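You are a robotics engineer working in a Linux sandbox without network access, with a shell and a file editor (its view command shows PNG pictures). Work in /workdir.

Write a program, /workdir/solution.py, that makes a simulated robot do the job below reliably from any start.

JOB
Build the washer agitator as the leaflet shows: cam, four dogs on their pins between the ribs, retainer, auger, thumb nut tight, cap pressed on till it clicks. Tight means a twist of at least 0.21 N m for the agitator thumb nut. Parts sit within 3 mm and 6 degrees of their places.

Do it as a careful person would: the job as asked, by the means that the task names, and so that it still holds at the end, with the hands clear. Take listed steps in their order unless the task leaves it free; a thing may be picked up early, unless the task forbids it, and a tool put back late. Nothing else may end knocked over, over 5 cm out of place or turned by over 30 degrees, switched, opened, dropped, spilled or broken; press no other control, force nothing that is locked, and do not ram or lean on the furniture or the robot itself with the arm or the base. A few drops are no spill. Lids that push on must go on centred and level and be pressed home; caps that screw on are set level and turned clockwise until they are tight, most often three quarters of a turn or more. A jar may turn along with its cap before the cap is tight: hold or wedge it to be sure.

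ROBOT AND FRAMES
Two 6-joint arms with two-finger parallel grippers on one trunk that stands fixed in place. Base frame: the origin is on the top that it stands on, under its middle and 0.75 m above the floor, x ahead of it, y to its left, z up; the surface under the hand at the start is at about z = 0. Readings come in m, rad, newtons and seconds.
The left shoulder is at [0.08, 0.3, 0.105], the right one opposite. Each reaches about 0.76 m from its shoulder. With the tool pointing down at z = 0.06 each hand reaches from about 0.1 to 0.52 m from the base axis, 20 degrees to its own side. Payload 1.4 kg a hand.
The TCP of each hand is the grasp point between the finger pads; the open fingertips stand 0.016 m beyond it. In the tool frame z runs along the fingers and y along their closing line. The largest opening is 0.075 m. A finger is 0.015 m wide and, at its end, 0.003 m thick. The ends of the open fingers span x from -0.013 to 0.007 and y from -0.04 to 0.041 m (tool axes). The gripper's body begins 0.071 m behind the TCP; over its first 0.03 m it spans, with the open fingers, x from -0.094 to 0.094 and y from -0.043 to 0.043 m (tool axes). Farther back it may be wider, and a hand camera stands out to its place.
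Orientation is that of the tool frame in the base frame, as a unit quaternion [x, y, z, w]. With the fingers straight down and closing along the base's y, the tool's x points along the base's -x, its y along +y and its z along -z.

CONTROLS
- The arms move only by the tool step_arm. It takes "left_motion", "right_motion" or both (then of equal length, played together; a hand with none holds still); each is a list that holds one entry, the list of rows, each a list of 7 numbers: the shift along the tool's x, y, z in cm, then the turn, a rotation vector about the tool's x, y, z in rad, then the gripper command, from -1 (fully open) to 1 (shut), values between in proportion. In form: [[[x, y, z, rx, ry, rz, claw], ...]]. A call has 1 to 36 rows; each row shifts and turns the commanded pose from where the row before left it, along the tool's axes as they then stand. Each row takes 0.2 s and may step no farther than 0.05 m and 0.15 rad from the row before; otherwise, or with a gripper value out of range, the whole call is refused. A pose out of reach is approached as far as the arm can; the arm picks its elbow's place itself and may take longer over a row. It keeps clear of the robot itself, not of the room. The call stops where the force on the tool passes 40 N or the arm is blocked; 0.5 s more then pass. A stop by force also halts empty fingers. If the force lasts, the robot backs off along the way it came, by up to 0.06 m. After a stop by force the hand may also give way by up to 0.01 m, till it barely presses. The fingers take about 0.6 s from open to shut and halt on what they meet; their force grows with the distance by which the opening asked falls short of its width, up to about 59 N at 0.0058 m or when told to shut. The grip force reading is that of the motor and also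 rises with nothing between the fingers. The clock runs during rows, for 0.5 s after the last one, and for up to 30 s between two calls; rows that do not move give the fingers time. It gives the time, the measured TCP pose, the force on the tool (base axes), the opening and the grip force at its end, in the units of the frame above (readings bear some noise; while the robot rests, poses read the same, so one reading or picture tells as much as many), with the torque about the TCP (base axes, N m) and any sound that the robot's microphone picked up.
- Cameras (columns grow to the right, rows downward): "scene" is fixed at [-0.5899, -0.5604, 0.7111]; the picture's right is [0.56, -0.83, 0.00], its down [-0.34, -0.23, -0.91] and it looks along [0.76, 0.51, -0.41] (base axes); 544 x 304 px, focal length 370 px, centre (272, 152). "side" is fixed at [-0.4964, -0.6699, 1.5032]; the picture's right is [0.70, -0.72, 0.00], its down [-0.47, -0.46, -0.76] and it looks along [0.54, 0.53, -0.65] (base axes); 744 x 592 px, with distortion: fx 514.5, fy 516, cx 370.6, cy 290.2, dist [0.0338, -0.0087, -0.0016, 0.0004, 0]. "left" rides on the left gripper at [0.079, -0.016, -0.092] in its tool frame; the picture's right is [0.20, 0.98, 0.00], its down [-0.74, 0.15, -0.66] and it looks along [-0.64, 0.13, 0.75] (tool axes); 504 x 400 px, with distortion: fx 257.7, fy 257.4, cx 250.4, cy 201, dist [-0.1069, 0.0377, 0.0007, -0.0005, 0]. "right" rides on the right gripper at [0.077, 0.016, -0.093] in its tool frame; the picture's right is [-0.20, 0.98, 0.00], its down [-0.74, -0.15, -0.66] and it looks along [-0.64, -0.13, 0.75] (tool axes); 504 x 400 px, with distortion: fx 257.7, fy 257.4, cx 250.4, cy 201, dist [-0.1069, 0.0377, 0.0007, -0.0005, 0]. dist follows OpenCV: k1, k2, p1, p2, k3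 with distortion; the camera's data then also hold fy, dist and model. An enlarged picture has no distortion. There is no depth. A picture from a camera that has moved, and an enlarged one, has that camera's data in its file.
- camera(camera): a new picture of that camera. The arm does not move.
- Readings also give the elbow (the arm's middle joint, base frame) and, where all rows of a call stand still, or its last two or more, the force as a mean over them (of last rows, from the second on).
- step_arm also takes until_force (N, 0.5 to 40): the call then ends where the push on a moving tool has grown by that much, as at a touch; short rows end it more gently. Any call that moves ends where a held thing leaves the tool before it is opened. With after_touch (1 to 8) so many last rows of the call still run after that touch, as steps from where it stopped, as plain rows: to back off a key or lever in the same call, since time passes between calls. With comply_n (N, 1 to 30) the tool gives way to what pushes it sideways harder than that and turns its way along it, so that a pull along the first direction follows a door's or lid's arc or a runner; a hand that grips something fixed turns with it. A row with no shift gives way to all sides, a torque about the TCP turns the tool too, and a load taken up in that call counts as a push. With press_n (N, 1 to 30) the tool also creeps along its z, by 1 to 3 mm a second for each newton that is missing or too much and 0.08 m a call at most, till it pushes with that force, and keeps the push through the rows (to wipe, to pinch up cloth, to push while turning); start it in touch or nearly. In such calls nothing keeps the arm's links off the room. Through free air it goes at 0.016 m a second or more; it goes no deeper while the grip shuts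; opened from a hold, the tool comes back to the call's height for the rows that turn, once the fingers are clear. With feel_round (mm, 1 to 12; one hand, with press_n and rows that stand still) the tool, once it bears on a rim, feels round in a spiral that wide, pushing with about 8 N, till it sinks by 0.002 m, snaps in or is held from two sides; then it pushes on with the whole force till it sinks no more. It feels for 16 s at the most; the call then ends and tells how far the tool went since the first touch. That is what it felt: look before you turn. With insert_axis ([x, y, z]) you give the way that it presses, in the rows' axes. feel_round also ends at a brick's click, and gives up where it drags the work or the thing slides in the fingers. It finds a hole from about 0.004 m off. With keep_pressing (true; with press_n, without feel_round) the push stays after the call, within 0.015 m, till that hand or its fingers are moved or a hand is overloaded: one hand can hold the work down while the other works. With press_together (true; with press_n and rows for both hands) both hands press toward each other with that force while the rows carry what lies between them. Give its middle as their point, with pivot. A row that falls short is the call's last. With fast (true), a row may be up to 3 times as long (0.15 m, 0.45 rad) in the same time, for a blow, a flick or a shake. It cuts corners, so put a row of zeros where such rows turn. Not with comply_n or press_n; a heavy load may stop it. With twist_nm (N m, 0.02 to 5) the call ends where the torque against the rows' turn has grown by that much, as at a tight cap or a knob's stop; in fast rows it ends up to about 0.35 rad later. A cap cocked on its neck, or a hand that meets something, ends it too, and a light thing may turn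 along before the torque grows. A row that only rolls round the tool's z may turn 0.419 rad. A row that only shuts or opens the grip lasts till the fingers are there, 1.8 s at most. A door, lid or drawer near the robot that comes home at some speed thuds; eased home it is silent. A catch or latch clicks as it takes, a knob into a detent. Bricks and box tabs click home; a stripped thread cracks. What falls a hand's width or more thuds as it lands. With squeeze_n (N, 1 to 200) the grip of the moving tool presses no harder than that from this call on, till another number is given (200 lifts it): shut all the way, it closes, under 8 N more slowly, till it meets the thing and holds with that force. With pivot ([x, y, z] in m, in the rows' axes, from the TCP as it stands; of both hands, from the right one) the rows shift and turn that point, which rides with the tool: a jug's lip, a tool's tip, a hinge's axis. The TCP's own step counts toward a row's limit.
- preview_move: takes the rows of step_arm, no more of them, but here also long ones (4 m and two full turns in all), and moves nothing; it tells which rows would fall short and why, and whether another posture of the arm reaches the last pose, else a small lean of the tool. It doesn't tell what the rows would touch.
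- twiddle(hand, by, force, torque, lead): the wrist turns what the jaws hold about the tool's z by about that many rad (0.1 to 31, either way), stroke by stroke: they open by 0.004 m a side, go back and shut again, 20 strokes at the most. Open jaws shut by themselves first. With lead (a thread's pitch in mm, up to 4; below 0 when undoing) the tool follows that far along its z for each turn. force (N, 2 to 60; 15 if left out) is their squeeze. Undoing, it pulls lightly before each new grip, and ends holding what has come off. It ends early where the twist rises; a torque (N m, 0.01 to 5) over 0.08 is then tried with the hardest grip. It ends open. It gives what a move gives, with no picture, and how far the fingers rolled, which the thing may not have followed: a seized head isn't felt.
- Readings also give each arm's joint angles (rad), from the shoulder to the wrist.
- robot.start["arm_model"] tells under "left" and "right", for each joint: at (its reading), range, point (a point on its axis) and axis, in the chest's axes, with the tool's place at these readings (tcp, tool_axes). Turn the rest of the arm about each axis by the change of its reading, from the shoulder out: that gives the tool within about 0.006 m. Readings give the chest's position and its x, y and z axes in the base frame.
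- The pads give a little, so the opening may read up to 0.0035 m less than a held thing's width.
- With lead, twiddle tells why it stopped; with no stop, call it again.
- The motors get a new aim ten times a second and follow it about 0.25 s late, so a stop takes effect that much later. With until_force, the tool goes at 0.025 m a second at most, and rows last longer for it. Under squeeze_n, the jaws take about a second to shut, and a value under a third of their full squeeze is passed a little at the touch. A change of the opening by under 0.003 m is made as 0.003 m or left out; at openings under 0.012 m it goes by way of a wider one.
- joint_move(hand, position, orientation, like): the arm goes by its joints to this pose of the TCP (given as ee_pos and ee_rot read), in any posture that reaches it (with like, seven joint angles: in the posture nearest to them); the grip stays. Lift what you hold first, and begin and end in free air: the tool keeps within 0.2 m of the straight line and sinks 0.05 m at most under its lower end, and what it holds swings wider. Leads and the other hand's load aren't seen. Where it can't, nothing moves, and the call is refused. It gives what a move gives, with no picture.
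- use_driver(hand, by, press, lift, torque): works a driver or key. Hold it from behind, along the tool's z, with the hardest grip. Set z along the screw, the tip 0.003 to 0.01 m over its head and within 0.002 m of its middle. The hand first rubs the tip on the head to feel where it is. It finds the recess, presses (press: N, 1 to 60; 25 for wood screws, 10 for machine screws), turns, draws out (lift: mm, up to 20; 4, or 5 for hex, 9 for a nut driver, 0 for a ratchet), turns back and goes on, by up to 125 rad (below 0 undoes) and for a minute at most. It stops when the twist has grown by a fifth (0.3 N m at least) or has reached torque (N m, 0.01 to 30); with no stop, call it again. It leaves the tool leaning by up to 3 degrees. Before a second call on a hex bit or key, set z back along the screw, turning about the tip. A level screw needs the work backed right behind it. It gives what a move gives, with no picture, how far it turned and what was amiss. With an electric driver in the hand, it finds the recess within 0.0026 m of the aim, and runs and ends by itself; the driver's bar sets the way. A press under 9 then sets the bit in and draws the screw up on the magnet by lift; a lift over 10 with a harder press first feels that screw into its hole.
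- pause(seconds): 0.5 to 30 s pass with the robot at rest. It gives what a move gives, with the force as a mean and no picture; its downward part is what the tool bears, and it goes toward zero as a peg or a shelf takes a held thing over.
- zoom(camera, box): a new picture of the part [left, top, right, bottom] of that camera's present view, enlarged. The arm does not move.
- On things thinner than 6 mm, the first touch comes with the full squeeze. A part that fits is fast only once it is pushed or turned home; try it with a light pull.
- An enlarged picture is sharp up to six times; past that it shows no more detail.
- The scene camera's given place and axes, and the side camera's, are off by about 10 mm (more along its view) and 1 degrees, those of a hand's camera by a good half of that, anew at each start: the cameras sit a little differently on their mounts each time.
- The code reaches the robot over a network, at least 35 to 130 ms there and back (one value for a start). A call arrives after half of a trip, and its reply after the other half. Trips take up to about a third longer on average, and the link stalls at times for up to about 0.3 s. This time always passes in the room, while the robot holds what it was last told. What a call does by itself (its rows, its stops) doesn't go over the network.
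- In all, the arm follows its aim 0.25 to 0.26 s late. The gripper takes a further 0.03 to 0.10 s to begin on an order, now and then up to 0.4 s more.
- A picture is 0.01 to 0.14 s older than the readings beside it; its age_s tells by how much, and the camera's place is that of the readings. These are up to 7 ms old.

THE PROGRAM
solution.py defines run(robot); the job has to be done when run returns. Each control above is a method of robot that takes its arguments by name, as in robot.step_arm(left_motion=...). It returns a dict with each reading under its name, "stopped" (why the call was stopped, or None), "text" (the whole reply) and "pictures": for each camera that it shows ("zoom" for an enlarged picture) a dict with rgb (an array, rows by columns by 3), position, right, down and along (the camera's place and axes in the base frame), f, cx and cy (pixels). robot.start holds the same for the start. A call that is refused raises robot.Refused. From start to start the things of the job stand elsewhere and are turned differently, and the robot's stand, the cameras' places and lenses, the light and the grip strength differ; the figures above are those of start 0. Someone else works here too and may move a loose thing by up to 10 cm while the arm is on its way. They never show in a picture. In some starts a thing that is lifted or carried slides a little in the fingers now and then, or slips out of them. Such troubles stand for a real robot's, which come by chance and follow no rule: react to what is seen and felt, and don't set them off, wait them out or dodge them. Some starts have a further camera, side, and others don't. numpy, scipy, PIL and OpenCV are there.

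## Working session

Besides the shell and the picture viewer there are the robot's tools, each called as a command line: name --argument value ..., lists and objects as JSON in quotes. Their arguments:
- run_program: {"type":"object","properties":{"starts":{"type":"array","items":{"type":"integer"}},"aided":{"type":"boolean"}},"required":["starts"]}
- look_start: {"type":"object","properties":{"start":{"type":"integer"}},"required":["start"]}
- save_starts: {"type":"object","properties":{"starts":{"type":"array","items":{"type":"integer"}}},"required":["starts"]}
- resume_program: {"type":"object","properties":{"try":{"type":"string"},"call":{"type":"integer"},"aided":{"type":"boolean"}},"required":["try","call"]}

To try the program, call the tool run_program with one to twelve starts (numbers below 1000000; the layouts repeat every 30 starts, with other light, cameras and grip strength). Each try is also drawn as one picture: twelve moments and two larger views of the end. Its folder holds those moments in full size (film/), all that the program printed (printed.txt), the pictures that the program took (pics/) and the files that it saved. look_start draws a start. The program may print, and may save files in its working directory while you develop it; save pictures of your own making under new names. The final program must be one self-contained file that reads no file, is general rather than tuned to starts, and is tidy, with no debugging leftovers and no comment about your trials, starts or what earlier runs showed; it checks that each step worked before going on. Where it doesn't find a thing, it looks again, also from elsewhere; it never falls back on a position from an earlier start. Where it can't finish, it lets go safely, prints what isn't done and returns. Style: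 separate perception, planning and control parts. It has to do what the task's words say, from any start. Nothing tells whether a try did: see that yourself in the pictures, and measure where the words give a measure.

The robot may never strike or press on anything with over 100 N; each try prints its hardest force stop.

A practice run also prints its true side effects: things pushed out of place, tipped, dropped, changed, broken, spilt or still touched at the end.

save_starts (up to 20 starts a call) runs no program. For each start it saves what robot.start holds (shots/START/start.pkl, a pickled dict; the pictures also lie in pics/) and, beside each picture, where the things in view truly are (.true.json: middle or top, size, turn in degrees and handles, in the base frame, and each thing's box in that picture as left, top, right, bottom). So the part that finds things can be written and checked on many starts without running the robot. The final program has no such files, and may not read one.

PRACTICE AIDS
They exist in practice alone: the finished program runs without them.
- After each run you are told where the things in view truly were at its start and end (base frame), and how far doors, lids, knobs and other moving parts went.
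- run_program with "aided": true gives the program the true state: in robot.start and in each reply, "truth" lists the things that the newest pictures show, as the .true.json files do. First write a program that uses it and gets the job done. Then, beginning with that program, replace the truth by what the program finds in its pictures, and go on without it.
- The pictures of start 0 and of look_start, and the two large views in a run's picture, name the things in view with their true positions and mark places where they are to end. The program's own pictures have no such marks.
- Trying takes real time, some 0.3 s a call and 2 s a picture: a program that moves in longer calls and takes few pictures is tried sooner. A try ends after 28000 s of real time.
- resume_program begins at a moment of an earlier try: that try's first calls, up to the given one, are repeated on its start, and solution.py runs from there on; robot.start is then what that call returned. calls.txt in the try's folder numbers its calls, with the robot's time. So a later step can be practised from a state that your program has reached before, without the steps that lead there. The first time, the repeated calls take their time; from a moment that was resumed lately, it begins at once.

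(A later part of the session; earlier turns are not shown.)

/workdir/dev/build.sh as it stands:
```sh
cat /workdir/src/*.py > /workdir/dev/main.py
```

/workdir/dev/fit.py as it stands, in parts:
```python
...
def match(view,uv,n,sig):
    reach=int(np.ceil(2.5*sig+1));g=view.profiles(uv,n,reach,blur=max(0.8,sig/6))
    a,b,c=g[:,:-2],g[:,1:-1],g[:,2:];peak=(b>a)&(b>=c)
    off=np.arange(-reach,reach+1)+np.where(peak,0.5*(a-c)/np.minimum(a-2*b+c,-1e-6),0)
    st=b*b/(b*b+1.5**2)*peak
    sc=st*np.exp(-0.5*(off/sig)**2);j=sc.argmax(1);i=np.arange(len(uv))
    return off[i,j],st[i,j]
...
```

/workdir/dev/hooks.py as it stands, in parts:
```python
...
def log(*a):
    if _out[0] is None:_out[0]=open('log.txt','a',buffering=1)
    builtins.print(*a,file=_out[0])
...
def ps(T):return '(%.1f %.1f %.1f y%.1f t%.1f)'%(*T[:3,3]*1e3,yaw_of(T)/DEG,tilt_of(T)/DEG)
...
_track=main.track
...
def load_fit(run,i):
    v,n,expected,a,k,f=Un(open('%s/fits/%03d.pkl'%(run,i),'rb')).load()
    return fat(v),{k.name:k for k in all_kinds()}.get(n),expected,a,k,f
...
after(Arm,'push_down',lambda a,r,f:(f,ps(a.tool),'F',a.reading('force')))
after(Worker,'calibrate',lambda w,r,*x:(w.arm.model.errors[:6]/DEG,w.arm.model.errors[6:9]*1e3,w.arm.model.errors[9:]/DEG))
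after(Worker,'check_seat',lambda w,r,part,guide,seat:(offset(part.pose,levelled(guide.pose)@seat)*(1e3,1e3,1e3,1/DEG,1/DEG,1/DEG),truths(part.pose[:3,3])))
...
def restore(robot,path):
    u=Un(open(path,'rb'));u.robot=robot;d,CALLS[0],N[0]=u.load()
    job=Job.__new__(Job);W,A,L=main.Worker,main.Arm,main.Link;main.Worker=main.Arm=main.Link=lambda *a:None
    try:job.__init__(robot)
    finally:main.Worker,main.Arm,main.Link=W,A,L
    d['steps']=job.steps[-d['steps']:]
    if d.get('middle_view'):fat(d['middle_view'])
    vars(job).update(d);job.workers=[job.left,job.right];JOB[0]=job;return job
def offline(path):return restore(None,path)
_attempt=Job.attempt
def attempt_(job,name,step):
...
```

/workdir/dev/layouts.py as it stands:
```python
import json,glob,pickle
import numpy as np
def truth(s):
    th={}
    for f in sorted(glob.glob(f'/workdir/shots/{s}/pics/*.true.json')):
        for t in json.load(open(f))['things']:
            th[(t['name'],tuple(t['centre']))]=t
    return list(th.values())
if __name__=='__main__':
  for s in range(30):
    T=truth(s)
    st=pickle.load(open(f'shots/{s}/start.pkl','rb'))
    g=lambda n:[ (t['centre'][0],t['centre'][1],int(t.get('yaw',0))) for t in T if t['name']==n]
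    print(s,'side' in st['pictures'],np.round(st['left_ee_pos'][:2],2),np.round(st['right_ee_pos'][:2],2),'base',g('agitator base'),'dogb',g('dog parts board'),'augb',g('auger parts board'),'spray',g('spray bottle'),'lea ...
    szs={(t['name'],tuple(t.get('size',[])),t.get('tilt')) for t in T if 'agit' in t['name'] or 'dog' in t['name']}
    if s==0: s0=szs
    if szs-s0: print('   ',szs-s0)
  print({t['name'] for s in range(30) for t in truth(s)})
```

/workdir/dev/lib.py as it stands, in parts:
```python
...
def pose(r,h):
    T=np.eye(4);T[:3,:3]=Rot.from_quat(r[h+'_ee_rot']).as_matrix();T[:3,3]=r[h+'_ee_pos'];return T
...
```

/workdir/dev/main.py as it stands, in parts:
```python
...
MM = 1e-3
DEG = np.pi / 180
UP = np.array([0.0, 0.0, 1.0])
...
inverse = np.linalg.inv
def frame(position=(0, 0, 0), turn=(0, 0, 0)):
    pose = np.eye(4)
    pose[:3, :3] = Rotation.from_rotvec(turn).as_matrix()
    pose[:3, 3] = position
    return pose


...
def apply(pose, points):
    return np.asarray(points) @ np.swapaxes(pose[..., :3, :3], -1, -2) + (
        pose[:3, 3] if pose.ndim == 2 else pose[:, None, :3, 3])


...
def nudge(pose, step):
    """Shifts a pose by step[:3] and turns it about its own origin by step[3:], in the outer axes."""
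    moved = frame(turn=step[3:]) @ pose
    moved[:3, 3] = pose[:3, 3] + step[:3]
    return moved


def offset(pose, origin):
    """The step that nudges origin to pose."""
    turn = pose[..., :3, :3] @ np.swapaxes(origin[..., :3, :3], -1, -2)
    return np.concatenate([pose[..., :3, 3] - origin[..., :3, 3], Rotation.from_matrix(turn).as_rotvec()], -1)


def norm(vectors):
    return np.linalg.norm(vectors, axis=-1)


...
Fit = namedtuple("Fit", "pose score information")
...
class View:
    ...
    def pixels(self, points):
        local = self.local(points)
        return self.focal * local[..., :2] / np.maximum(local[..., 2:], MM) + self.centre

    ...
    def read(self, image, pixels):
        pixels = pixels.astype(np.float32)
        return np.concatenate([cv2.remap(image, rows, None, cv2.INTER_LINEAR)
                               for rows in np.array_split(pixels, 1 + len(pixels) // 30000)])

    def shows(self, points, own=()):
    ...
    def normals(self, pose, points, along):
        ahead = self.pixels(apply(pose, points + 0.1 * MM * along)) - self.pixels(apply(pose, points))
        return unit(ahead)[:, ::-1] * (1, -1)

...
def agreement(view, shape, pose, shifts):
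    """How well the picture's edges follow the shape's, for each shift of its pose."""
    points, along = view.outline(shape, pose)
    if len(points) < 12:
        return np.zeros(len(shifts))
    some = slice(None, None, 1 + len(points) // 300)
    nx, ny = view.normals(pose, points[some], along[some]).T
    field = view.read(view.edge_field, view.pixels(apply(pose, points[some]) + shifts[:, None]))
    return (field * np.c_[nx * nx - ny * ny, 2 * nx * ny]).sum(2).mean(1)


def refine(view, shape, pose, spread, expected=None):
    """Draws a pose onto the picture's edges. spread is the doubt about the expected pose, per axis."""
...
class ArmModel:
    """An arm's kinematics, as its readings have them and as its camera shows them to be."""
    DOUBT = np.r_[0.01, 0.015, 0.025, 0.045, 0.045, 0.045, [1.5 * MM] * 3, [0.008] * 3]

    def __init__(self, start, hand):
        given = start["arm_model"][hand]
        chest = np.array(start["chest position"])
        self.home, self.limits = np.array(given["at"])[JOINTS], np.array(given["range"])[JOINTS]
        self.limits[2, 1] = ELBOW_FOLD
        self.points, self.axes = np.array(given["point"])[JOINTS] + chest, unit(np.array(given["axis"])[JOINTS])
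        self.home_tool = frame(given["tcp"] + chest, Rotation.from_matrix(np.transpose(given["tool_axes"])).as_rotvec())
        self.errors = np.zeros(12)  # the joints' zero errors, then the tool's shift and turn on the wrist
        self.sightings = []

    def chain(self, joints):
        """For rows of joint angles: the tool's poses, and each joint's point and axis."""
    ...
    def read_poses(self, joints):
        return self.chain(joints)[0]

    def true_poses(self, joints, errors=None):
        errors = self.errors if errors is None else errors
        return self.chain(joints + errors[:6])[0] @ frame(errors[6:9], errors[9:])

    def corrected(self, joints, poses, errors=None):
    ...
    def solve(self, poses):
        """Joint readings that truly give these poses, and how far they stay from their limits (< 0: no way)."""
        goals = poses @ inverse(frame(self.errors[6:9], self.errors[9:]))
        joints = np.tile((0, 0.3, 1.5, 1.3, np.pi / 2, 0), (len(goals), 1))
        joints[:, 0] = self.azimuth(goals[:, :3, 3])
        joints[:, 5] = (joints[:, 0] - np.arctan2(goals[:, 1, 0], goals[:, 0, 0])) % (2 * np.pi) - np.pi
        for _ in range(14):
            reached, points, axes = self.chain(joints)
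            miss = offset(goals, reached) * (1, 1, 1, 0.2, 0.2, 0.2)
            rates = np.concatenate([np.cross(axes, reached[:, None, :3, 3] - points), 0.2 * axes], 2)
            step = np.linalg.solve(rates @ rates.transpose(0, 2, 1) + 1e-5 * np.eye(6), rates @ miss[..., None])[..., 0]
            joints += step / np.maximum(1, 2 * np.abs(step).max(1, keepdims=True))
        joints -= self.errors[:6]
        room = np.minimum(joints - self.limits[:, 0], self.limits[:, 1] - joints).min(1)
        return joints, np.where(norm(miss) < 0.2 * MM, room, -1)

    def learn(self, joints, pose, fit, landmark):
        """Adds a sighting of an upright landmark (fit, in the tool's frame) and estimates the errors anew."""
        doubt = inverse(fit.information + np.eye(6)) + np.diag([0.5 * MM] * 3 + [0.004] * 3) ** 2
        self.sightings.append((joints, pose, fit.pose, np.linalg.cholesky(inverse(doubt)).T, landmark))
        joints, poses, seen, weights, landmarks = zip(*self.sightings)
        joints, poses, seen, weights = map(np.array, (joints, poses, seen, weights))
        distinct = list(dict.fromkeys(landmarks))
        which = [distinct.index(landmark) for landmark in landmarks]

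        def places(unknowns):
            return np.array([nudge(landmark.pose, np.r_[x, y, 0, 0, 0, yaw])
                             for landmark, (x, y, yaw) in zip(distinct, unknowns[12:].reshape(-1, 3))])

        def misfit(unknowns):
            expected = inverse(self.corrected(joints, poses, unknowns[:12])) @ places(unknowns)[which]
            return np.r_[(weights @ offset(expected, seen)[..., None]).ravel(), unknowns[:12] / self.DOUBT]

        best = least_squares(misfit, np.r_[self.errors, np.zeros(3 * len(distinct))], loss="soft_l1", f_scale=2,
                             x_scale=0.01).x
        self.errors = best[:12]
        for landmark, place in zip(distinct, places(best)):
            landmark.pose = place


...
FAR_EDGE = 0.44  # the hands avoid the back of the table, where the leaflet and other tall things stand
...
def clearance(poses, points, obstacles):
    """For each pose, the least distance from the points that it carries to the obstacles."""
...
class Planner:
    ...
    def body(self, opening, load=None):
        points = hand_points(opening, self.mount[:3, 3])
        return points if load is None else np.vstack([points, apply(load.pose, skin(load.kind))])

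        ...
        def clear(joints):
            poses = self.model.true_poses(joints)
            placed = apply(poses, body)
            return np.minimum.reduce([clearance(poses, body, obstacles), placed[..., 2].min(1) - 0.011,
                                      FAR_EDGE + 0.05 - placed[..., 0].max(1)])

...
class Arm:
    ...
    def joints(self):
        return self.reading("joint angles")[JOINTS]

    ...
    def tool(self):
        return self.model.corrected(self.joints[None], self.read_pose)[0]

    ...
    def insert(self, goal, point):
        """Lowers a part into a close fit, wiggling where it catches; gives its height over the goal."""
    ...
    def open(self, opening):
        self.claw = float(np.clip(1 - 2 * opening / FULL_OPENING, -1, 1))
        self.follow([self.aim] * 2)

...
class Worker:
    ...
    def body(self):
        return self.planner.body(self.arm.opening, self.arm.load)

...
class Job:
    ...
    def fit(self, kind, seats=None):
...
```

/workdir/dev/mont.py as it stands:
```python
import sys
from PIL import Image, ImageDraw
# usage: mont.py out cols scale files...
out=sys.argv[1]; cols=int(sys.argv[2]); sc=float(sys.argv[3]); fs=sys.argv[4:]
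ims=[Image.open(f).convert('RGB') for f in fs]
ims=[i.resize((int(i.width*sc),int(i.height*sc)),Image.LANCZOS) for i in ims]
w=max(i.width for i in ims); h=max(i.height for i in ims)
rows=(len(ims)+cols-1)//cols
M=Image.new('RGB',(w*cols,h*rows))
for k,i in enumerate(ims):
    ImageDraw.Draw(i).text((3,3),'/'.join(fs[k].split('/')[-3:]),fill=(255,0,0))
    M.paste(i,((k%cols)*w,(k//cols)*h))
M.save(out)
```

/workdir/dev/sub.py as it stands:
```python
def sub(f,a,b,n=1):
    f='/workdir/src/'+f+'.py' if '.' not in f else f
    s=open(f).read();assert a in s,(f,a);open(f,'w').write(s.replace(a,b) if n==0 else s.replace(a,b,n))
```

```bash
cd /workdir && sed -n '400,404p' runs/027_start2/calls.txt | cut -c1-400; wc runs/027_start2/calls.txt; grep -E "^==" runs/027_start2/log.txt | cut -c1-90; python3 -c "
import sys;sys.path.insert(0,'dev')
from layouts import truth
for t in truth(2):print(t['name'],t['centre'],t.get('size'),t.get('yaw'))"; ls runs/027_start2/film
```

```text
400 598.0 s step_arm
401 598.8 s step_arm
402 599.8 s step_arm
403 600.6 s step_arm
404 602.6 s step_arm
  630  2520 12604 runs/027_start2/calls.txt
== c2 find the base t=0 cpu=1 wall=01:57:35 rss=304
== c25 find the parts t=35 cpu=9 wall=01:58:37 rss=304
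== c57 fit the cam t=128 cpu=54 wall=02:01:52 rss=875
== c146 fit dog 1 t=237 cpu=77 wall=02:04:15 rss=875
== c209 fit dog 2 t=327 cpu=97 wall=02:06:15 rss=954
== c273 fit dog 3 t=411 cpu=113 wall=02:08:30 rss=954
== c356 fit dog 4 t=525 cpu=132 wall=02:11:23 rss=955
== c431 fit the retainer t=627 cpu=153 wall=02:14:09 rss=955
== c491 fit the auger t=704 cpu=164 wall=02:16:02 rss=955
== c536 start the thumb nut t=751 cpu=169 wall=02:17:25 rss=955
== c595 tighten the thumb nut t=830 cpu=179 wall=02:19:46 rss=955
== c596 recover right opening 43.6
== c602 recover right opening 43.6
== c608 recover right opening 43.6
== c614 recover right opening 43.6
== c620 recover right opening 43.6
== c626 recover right opening 43.6
agitator base [0.211, -0.101, 0.076] [0.2, 0.2, 0.151] 84.0
agitator cam [0.221, 0.359, 0.026] [0.086, 0.086, 0.036] -93.0
agitator dog [0.332, 0.374, 0.015] [0.027, 0.014, 0.014] -139.0
agitator dog [0.316, 0.322, 0.015] [0.027, 0.014, 0.014] -3.0
agitator dog [0.321, 0.277, 0.015] [0.027, 0.014, 0.014] 118.0
agitator dog [0.31, 0.218, 0.015] [0.027, 0.014, 0.014] -3.0
dog retainer [0.215, 0.244, 0.017] [0.082, 0.082, 0.017] -93.0
agitator auger [0.266, -0.332, 0.05] [0.122, 0.122, 0.084] -82.0
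agitator thumb nut [0.233, -0.459, 0.016] [0.028, 0.028, 0.015] 124.0
agitator cap [0.345, -0.443, 0.024] [0.053, 0.053, 0.031] 62.0
dog parts board [0.262, 0.299, 0.006] [0.23, 0.21, 0.011] -93.0
spray bottle trigger [0.511, -0.315, 0.225] None None
spray bottle [0.548, -0.313, 0.135] [0.111, 0.058, 0.27] 3.0
dish sponge [0.582, 0.292, 0.016] None None
auger parts board [0.271, -0.372, 0.006] [0.23, 0.21, 0.011] -82.0
washing machine agitator leaflet [0.551, -0.023, 0.133] [0.42, 0.193, 0.265] -89.0
00_0s.png
01_23s.png
02_79s.png
03_120s.png
04_158s.png
05_218s.png
06_273s.png
07_378s.png
08_469s.png
09_578s.png
10_791s.png
11_865s.png
```

```bash
cd /workdir && awk '$2>570 && $2<795 {print $1}' runs/027_start2/calls.txt | sed -n '1p;$p'; cat > /tmp/k.py <<'E'
import sys,re
sys.path.insert(0,'/workdir/dev')
from hooks import *
run='runs/027_start2'
job=offline(run+'/state_c491.pkl')
for line in open(run+'/log.txt'):
    m=re.match(r'\s+#(\d+) c(\d+) (\w+) (\w+)',line)
    if m and 380<int(m[2])<575 and m[3]!='sight_load':
        v=load_fit(run,int(m[1]))[0];tool=v.covers[0][1];w=job.left if (inverse(tool)@v.camera)[1,3]<0 else job.right
        P=apply(tool,w.planner.body(.04));i=P[:,0].argmax();j=w.arm.model.solve(tool[None])[0];pts=w.arm.model.chain(j)[1][0]
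        print(m[2],m[3],m[4],w.arm.hand,ps(tool),'xmax',P[i]*1e3,'wrist',pts[3]*1e3,pts[4]*1e3)
E
python3 /tmp/k.py; python3 dev/mont.py /tmp/m.png 2 1 runs/027_start2/film/09* runs/027_start2/film/10*
```

```text
383
562
392 sight dog left (153.7 67.8 53.9 y119.9 t179.7) xmax [238.8   8.  110.5] wrist [177.1  28.3 292.2] [191.9  -5.9 217. ]
396 sight dog right (152.9 64.3 60.0 y-59.8 t179.5) xmax [202.8 -35.5 169.9] wrist [134.5 108.3 300.2] [142.3 150.5 228.1]
399 sight dog right (140.5 66.8 53.5 y-60.8 t179.8) xmax [188.7 -34.6 162.7] wrist [122.4 109.5 293.9] [129.1 152.4 222.2]
410 sight cam right (184.3 -76.0 125.9 y-91.4 t179.3) xmax [231.   17.4 181.6] wrist [190.9 -27.3 366.7] [209.5  11.2 294.5]
413 sight cam right (184.4 -80.3 118.3 y-91.2 t179.2) xmax [230.8  13.4 173.9] wrist [190.8 -31.1 359.1] [209.6   7.3 286.9]
430 sight dog right (183.2 -79.6 126.9 y-91.2 t179.6) xmax [229.1  13.7 183.5] wrist [187.7 -32.1 368. ] [206.5   7.  296.2]
431 sight cam right (183.2 -79.6 126.9 y-91.2 t179.6) xmax [229.1  13.7 183.5] wrist [187.7 -32.1 368. ] [206.5   7.  296.2]
435 sight retainer left (228.5 242.0 67.6 y-165.1 t152.7) xmax [388.3 285.6 218.5] wrist [372.3 270.2 260.2] [373.7 270.1 176.3]
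455 sight retainer left (194.7 100.8 56.1 y-179.7 t151.3) xmax [364.  101.2 202.7] wrist [336.7  83.5 246.7] [340.6  80.4 162.9]
459 sight retainer right (187.7 93.4 61.9 y-105.6 t170.6) xmax [252.7 161.9 133.3] wrist [192.4  98.8 306.3] [209.8 151.  242.9]
472 sight cam right (195.9 -108.9 186.8 y-121.7 t170.5) xmax [277.  -61.1 258.7] wrist [ 200.3 -104.9  432.4] [232.5 -60.2 369.2]
475 sight cam right (196.4 -106.8 139.7 y-121.7 t170.7) xmax [277.7 -58.9 211.2] wrist [ 201.7 -102.   385.5] [233.8 -57.4 322. ]
490 sight retainer right (196.0 -106.9 147.5 y-121.7 t170.4) xmax [277.1 -59.2 219.4] wrist [ 200.6 -103.   393.3] [232.8 -58.1 330.1]
491 sight cam right (196.0 -106.9 147.5 y-121.7 t170.4) xmax [277.1 -59.2 219.4] wrist [ 200.6 -103.   393.3] [232.8 -58.1 330.1]
494 sight auger right (249.6 -343.5 127.1 y-90.2 t161.3) xmax [ 293.8 -273.   211.4] wrist [ 261.1 -357.3  374.2] [ 296.4 -367.4  298.7]
508 sight base right (193.9 -108.0 186.7 y-130.3 t160.8) xmax [272.9 -83.  271.4] wrist [ 174.9 -138.4  429.9] [212.7 -85.4 376.9]
535 sight auger right (194.4 -109.5 172.9 y-122.5 t160.1) xmax [268.8 -75.  258.3] wrist [ 175.6 -142.6  415.7] [214.5 -89.8 363.4]
536 sight base right (194.4 -109.5 172.9 y-122.5 t160.1) xmax [268.8 -75.  258.3] wrist [ 175.6 -142.6  415.7] [214.5 -89.8 363.4]
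539 sight thumb right (219.3 -465.5 66.8 y135.4 t170.7) xmax [ 322.9 -505.8  107.8] wrist [ 277.6 -527.5  297.5] [ 299.6 -550.6  219.9]
559 sight thumb right (161.4 69.6 50.3 y-149.8 t171.1) xmax [271.4  82.7  92. ] wrist [226.6 111.9 281. ] [239.9 144.5 204.9]
562 sight thumb right (159.1 66.5 55.6 y-105.6 t170.9) xmax [224.8 135.3 126. ] wrist [166.4  72.9 300. ] [181.5 125.4 236.4]
574 sight auger right (198.7 -104.0 186.4 y-105.0 t169.9) xmax [262.7 -35.8 258.9] wrist [199.7 -99.5 432.2] [231.2 -54.4 368.8]
```

View /tmp/m.png

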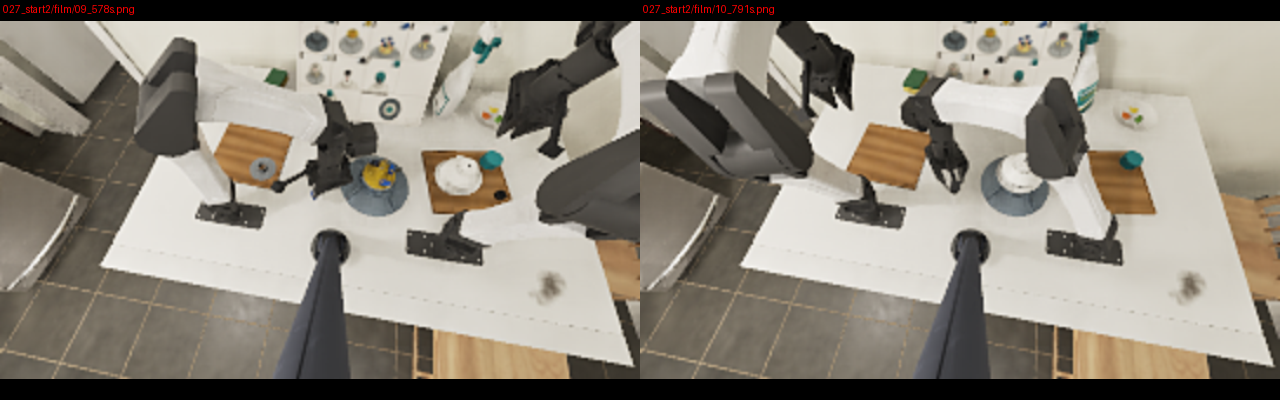

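```bash
cd /workdir && cat > /tmp/e.py <<'E'
import sys;sys.path.insert(0,'/workdir/dev')
from sub import sub
sub('30_vision','''    some = slice(None, None, 1 + len(points) // 300)
    nx, ny = view.normals(pose, points[some], along[some]).T
    field = view.read(view.edge_field, view.pixels(apply(pose, points[some]) + shifts[:, None]))
    return (field * np.c_[nx * nx - ny * ny, 2 * nx * ny]).sum(2).mean(1)
''','''    nx, ny = view.normals(pose, points, along).T
    placed, expected = apply(pose, points), np.c_[nx * nx - ny * ny, 2 * nx * ny]

    def scores(shifts, count):
        some = slice(None, None, 1 + len(points) // count)
        fields = (view.read(view.edge_field, view.pixels(placed[some] + batch[:, None]))
                  for batch in np.array_split(shifts, 1 + len(shifts) // 1000))
        return np.concatenate([np.tensordot(field, expected[some], 2) / field.shape[1] for field in fields])

    promising = np.argsort(-scores(shifts, 50))[:400]
    result = np.zeros(len(shifts))
    result[promising] = scores(shifts[promising], 300)
    return result
''')
sub('30_vision','''        pixels = pixels.astype(np.float32)
        return np.concatenate([cv2.remap(image, rows, None, cv2.INTER_LINEAR)
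                               for rows in np.array_split(pixels, 1 + len(pixels) // 30000)])
''','''        return cv2.remap(image, pixels.astype(np.float32), None, cv2.INTER_LINEAR)
''')
sub('40_model','''[1.5 * MM] * 3, [0.008] * 3]''','''[1.5 * MM] * 3, [0.008] * 3, 3 * MM]''')
sub('40_model','''        self.errors = np.zeros(12)  # the joints' zero errors, then the tool's shift and turn on the wrist
''','''        self.errors = np.zeros(13)  # the joints' zero errors, the tool's shift and turn on the wrist, and a height
''')
sub('40_model','''    def true_poses(self, joints, errors=None):
        errors = self.errors if errors is None else errors
        return self.chain(joints + errors[:6])[0] @ frame(errors[6:9], errors[9:])
''','''    def anchor(self, errors):
        """The shift of the whole arm that leaves the tool's place at the start as it is read."""
        return frame(offset(self.home_tool, self.read_poses(self.home[None] + errors[:6])[0])[:3] + errors[12] * UP)

    def true_poses(self, joints, errors=None):
        errors = self.errors if errors is None else errors
        return self.anchor(errors) @ self.read_poses(joints + errors[:6]) @ frame(errors[6:9], errors[9:12])

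    def true_wrists(self, joints):
        """Where the two big joints behind the hand are."""
        return apply(self.anchor(self.errors), self.chain(joints + self.errors[:6])[1][:, 3:5])
''')
sub('40_model','''        goals = poses @ inverse(frame(self.errors[6:9], self.errors[9:]))
''','''        goals = inverse(self.anchor(self.errors)) @ poses @ inverse(frame(self.errors[6:9], self.errors[9:12]))
''')
sub('40_model','unknowns[12:].reshape','unknowns[13:].reshape')
sub('40_model','poses, unknowns[:12]))','poses, unknowns[:13]))')
sub('40_model','unknowns[:12] / self.DOUBT','unknowns[:13] / self.DOUBT')
sub('40_model','best[:12]','best[:13]')
sub('dev/hooks.py',"w.arm.model.errors[9:]/DEG))","w.arm.model.errors[9:12]/DEG,w.arm.model.errors[12:]*1e3))")
sub('dev/hooks.py',"vars(job).update(d);","vars(job).update(d)\n    for w in(job.left,job.right):w.arm.model.errors=np.r_[w.arm.model.errors,0][:13]\n    ")
E
python3 /tmp/e.py; sh dev/build.sh; cat > /tmp/k.py <<'E'
import sys,glob,re,time
sys.path.insert(0,'/workdir/dev')
from hooks import *
import hooks
from layouts import truth
for run in sorted(glob.glob('runs/027_*')):
    s=int(run.split('start')[1]);fs=sorted(glob.glob(run+'/state_c*.pkl'),key=lambda f:int(re.findall(r'c(\d+)',f)[-1]))
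    if len(fs)<3:continue
    job=offline(fs[2]);T=truth(s%30);out=''
    for name,w in(('agitator base',job.right),('cam',job.left)):
        t=[v for v in T if v['name'].endswith(name)][0];m=w.arm.model
        J,P,F,W,L=m.sightings[-1]
        m.learn(J,P,Fit(F,1,W.T@W*.01),L)
        out+=' %s %s %s'%(name,(L.pose[:2,3]-t['centre'][:2])*1e3,m.errors[[0,1,2,3,4,5]]/DEG)+' z%.1f'%(m.errors[12]*1e3)
    print(s,out)
v,k,e,a,kw,f=load_fit('runs/027_start8',61)
print(a,ps(e))
for t in range(-12,13,4):
    for dz in(-1,0,1):
        p=nudge(e,np.r_[0,0,dz*MM,0,0,t*DEG]);g=hooks._track(v,k.shape,p,a[0],a[1]);print(t,dz,'%.2f'%g.score,ps(g.pose))
for run,i in(('runs/027_start6',22),('runs/027_start6',37),('runs/027_start8',54)):
    v,k,e,a,kw,f=load_fit(run,i);t=time.time();g=hooks._track(v,k.shape,e,*a,**kw);print(ps(f.pose),f.score,ps(g.pose),g.score,time.time()-t)
import resource;print(resource.getrusage(0).ru_maxrss/1024)
E
python3 /tmp/k.py
```

```text
12  agitator base [-0.2  4.2] [-0.   0.3  0.1 -1.4 -0.5 -0.3] z-3.7 cam [ 0.7 -0.1] [ 0.  -0.3 -0.9  2.6  0.2  0.3] z1.4
2  agitator base [ 3.1 10.4] [ 0.  -0.2 -0.3  3.9  3.1 -0.3] z-0.7 cam [ 35.  -13.3] [ 0.  -0.5 -0.9 -0.3 -1.3  1. ] z1.1
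4  agitator base [4.8 6. ] [-0.   0.3 -0.5  0.9  3.1 -1.7] z-2.4 cam [ 0.6 -0.9] [ 0.  -0.2 -0.6  3.9  1.1 -5.2] z1.1
5  agitator base [ 88.5 -39.4] [-0.  -0.4 -0.1  2.6  2.4 -1. ] z0.9 cam [ 0.4 -0.1] [ 0.  -0.3 -0.8  3.4  0.  -2.9] z1.2
6  agitator base [-2.1 -0.2] [ 0.   0.4 -0.7 -0.6 -1.3 -0.3] z-6.5 cam [0.3 2.6] [ 0.  -0.6 -0.5 -3.8 -1.1  5.4] z0.2
8  agitator base [1.1 1.1] [-0.   0.2 -0.  -0.4 -0.5 -2.1] z-1.3 cam [-0.4 -0.1] [ 0.  -0.4 -1.5  4.9 -0.4  0.2] z1.2
9  agitator base [-0.4  2.2] [-0.   0.1  0.5  1.4 -1.7 -1.8] z0.5 cam [ 0.6 -0.4] [-0.  -0.6 -0.8  1.2  0.3 -0. ] z1.8
(array([0. , 0. , 0. , 0. , 0. , 0.2]), 0.008, [array([-0. , -0. , -0.1]), array([0., 0., 0.]), array([0. , 0. , 0.1])]) (275.1 -129.3 76.6 y126.9 t0.0)
-12 -1 0.49 (274.3 -130.0 77.0 y116.0 t0.3)
-12 0 0.49 (274.2 -130.0 77.1 y116.1 t0.4)
-12 1 0.48 (274.1 -130.0 77.2 y115.9 t0.3)
-8 -1 0.55 (275.0 -129.7 75.9 y120.3 t0.0)
-8 0 0.55 (275.0 -129.8 75.9 y120.3 t0.0)
-8 1 0.52 (274.4 -130.0 76.9 y121.2 t0.3)
-4 -1 0.83 (273.9 -130.1 77.6 y126.5 t0.3)
-4 0 0.84 (273.9 -130.1 77.6 y126.6 t0.3)
-4 1 0.83 (273.9 -130.1 77.6 y126.5 t0.3)
0 -1 0.83 (273.9 -130.1 77.6 y126.6 t0.3)
0 0 0.52 (272.3 -130.3 80.1 y126.2 t0.2)
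0 1 0.83 (273.9 -130.1 77.6 y126.6 t0.3)
4 -1 0.83 (273.9 -130.1 77.6 y126.6 t0.3)
4 0 0.83 (273.9 -130.1 77.6 y126.6 t0.3)
4 1 0.83 (273.9 -130.1 77.6 y126.6 t0.3)
8 -1 0.53 (275.1 -129.7 75.8 y133.3 t0.1)
8 0 0.47 (273.2 -130.3 78.8 y134.8 t0.3)
8 1 0.49 (273.0 -130.3 79.1 y135.8 t0.4)
12 -1 0.47 (274.2 -130.0 77.0 y139.0 t0.3)
12 0 0.49 (274.3 -130.0 77.0 y135.9 t0.3)
12 1 0.45 (273.9 -130.1 77.6 y139.0 t0.3)
(298.3 348.5 9.5 y85.4 t2.6) 0.8362780213356018 (298.3 348.5 9.5 y85.4 t2.6) 0.8362780213356018 1.1696827411651611
(294.8 348.6 8.0 y-0.1 t0.2) 0.7787112593650818 (294.8 348.6 8.0 y-0.1 t0.2) 0.7787112593650818 0.7830941677093506
(164.7 6.3 2.6 y61.5 t0.5) 0.828079342842102 (164.7 6.3 2.6 y61.5 t0.5) 0.828079342842102 0.47490859031677246
147.87109375
```

```bash
cd /workdir && cat > /tmp/e.py <<'E'
import sys;sys.path.insert(0,'/workdir/dev')
from sub import sub
sub('30_vision','''    shifts = np.vstack([across + depth * sight for depth in depths])
    starts = []
    for turn in turns:
        pose = nudge(expected, np.r_[0, 0, 0, turn])
        scores = agreement(view, shape, pose, shifts)
        starts.append((scores.max(), frame(shifts[scores.argmax()]) @ pose))
    starts.sort(key=lambda start: -start[0])
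    return max((refine(view, shape, pose, spread, expected) for _, pose in starts[:2]), key=lambda fit: fit.score)
''','''    shifts = across + depths[:, None, None] * sight
    starts = []
    for turn in turns:
        pose = nudge(expected, np.r_[0, 0, 0, turn])
        for layer, scores in zip(shifts, agreement(view, shape, pose, np.vstack(shifts)).reshape(len(depths), -1)):
            starts.append((scores.max(), frame(layer[scores.argmax()]) @ pose))
    starts.sort(key=lambda start: -start[0])
    return max((refine(view, shape, pose, spread, expected) for _, pose in starts[:4]), key=lambda fit: fit.score)
''')
# far edge with wrist
sub('50_planning','''FAR_EDGE = 0.44  #''','''FAR_EDGE = 0.43  #''')
sub('50_planning','''JOINT_ROOM = 0.03
''','''WRIST_RADIUS = 0.065
JOINT_ROOM = 0.03
''')
sub('50_planning','''    def merit(self, poses,''','''    def overreach(self, joints, placed):
        """How far the wrist, or the points placed by these joint angles, come beyond the far edge."""
        wrists = self.model.true_wrists(joints)
        return np.maximum(placed[..., 0].max(1), wrists[..., 0].max(1) + WRIST_RADIUS) - FAR_EDGE

    def merit(self, poses,''')
sub('50_planning','''np.maximum(placed[..., 0].max(1) - FAR_EDGE, 0)''','''np.maximum(self.overreach(joints[ok], placed), 0)''')
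sub('50_planning','''            return np.minimum.reduce([clearance(poses, body, obstacles), placed[..., 2].min(1) - 0.011,
                                      FAR_EDGE + 0.05 - placed[..., 0].max(1)])

        def free(joints):
            """The margin narrows toward an end that is itself close to something."""
            margin = (slack + 0.02 * norm(joints[:, None] - (start, end))).min(1)
            return clear(joints) > np.minimum(15 * MM, margin)
''','''            return np.c_[np.minimum(clearance(poses, body, obstacles), placed[..., 2].min(1) - 0.011),
                         15 * MM - self.overreach(joints, placed)]

        def free(joints):
            """The margins, to things and to the far edge, narrow toward an end that is itself close to them."""
            margins = (slack + norm(joints[:, None] - (start, end))[..., None] * (0.02, 0.04)).min(1)
            return np.all(clear(joints) > np.minimum(15 * MM, margins), 1)
''')
E
python3 /tmp/e.py; sh dev/build.sh; python3 - <<'E'
import sys;sys.path.insert(0,'/workdir/dev')
from layouts import truth
import numpy as np
for s in range(30):
    T=truth(s);g=lambda n:[t for t in T if t['name']==n]
    b=g('spray bottle');tr=g('spray bottle trigger')
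    print(s,[ (t['centre'][:2],t['yaw']) for t in b],[t['centre'][:2] for t in tr],'cap',g('agitator cap')[0]['centre'][:2],'nut',g('agitator thumb nut')[0]['centre'][:2],'leaf',[(t['centre'][:2],t['yaw']) for t in g('washing machine agitator leaflet')])
print({t['name'] for s in range(30) for t in truth(s)})
E
```

```text
0 [([0.544, -0.332], 21.0)] [[0.51, -0.345]] cap [0.364, -0.474] nut [0.294, -0.453] leaf []
1 [([0.606, -0.433], 21.0)] [] cap [0.387, -0.514] nut [0.285, -0.544] leaf [([0.589, -0.092], -93.0)]
2 [([0.548, -0.313], 3.0)] [[0.511, -0.315]] cap [0.345, -0.443] nut [0.233, -0.459] leaf [([0.551, -0.023], -89.0)]
3 [([0.546, -0.425], 18.0)] [[0.511, -0.436]] cap [0.396, -0.574] nut [0.298, -0.568] leaf [([0.602, -0.12], -91.0)]
4 [([0.525, -0.442], -16.0)] [[0.49, -0.432]] cap [0.338, -0.518] nut [0.238, -0.507] leaf [([0.529, -0.152], -90.0)]
5 [([0.592, -0.448], -8.0)] [[0.556, -0.443]] cap [0.365, -0.549] nut [0.282, -0.577] leaf [([0.574, -0.103], -91.0)]
6 [([0.635, -0.355], -11.0)] [[0.599, -0.348]] cap [0.398, -0.444] nut [0.305, -0.454] leaf []
7 [([0.604, -0.446], 9.0)] [[0.567, -0.451]] cap [0.374, -0.512] nut [0.287, -0.523] leaf []
8 [([0.587, -0.391], 23.0)] [[0.553, -0.405]] cap [0.35, -0.479] nut [0.262, -0.482] leaf [([0.533, -0.035], -91.0)]
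9 [([0.62, -0.39], -11.0)] [] cap [0.341, -0.496] nut [0.26, -0.46] leaf [([0.598, -0.083], -90.0)]
10 [([0.57, -0.439], -26.0)] [[0.537, -0.423]] cap [0.352, -0.539] nut [0.266, -0.558] leaf [([0.595, -0.151], -92.0)]
11 [([0.571, -0.445], -12.0)] [[0.535, -0.437]] cap [0.404, -0.48] nut [0.329, -0.526] leaf []
12 [([0.534, -0.394], -27.0)] [[0.501, -0.377]] cap [0.342, -0.511] nut [0.276, -0.484] leaf []
13 [([0.574, -0.319], 0.0)] [[0.537, -0.319]] cap [0.352, -0.455] nut [0.264, -0.461] leaf [([0.546, -0.054], -89.0)]
14 [([0.494, -0.36], -12.0)] [[0.458, -0.352]] cap [0.31, -0.478] nut [0.224, -0.459] leaf []
15 [([0.632, -0.334], -16.0)] [[0.597, -0.323]] cap [0.408, -0.464] nut [0.321, -0.479] leaf []
16 [([0.613, -0.444], -27.0)] [[0.58, -0.427]] cap [0.353, -0.548] nut [0.268, -0.572] leaf [([0.586, -0.134], -87.0)]
17 [([0.57, -0.33], 25.0)] [] cap [0.377, -0.458] nut [0.289, -0.477] leaf [([0.572, -0.028], -85.0)]
18 [([0.56, -0.382], 3.0)] [[0.523, -0.384]] cap [0.329, -0.474] nut [0.254, -0.45] leaf [([0.548, -0.07], -92.0)]
19 [([0.572, -0.422], 10.0)] [[0.536, -0.428]] cap [0.356, -0.57] nut [0.272, -0.545] leaf [([0.593, -0.115], -86.0)]
20 [([0.585, -0.415], 0.0)] [] cap [0.35, -0.572] nut [0.291, -0.552] leaf []
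21 [([0.618, -0.343], -34.0)] [[0.588, -0.323]] cap [0.374, -0.431] nut [0.292, -0.471] leaf []
22 [([0.597, -0.427], 21.0)] [[0.563, -0.441]] cap [0.371, -0.557] nut [0.278, -0.574] leaf [([0.58, -0.105], -91.0)]
23 [([0.63, -0.43], -23.0)] [[0.596, -0.416]] cap [0.35, -0.536] nut [0.271, -0.576] leaf [([0.573, -0.109], -93.0)]
24 [([0.558, -0.413], 2.0)] [[0.522, -0.414]] cap [0.387, -0.525] nut [0.308, -0.537] leaf []
25 [([0.594, -0.443], 40.0)] [] cap [0.361, -0.493] nut [0.317, -0.537] leaf []
26 [([0.548, -0.42], 1.0)] [[0.511, -0.42]] cap [0.358, -0.536] nut [0.27, -0.536] leaf [([0.562, -0.104], -84.0)]
27 [] [[0.585, -0.424]] cap [0.423, -0.566] nut [0.315, -0.556] leaf []
28 [([0.591, -0.424], 7.0)] [[0.555, -0.429]] cap [0.386, -0.532] nut [0.308, -0.573] leaf []
29 [([0.552, -0.451], 13.0)] [[0.517, -0.459]] cap [0.395, -0.516] nut [0.307, -0.523] leaf []
{'dog retainer', 'agitator dog', 'agitator cam', 'agitator cap', 'agitator base', 'agitator auger', 'carrot top', 'washing machine agitator leaflet', 'spray bottle', 'dog parts board', 'celery stub', 'auger parts board', 'spray bottle trigger', 'dish sponge', 'scrap saucer', 'agitator thumb nut'}
```

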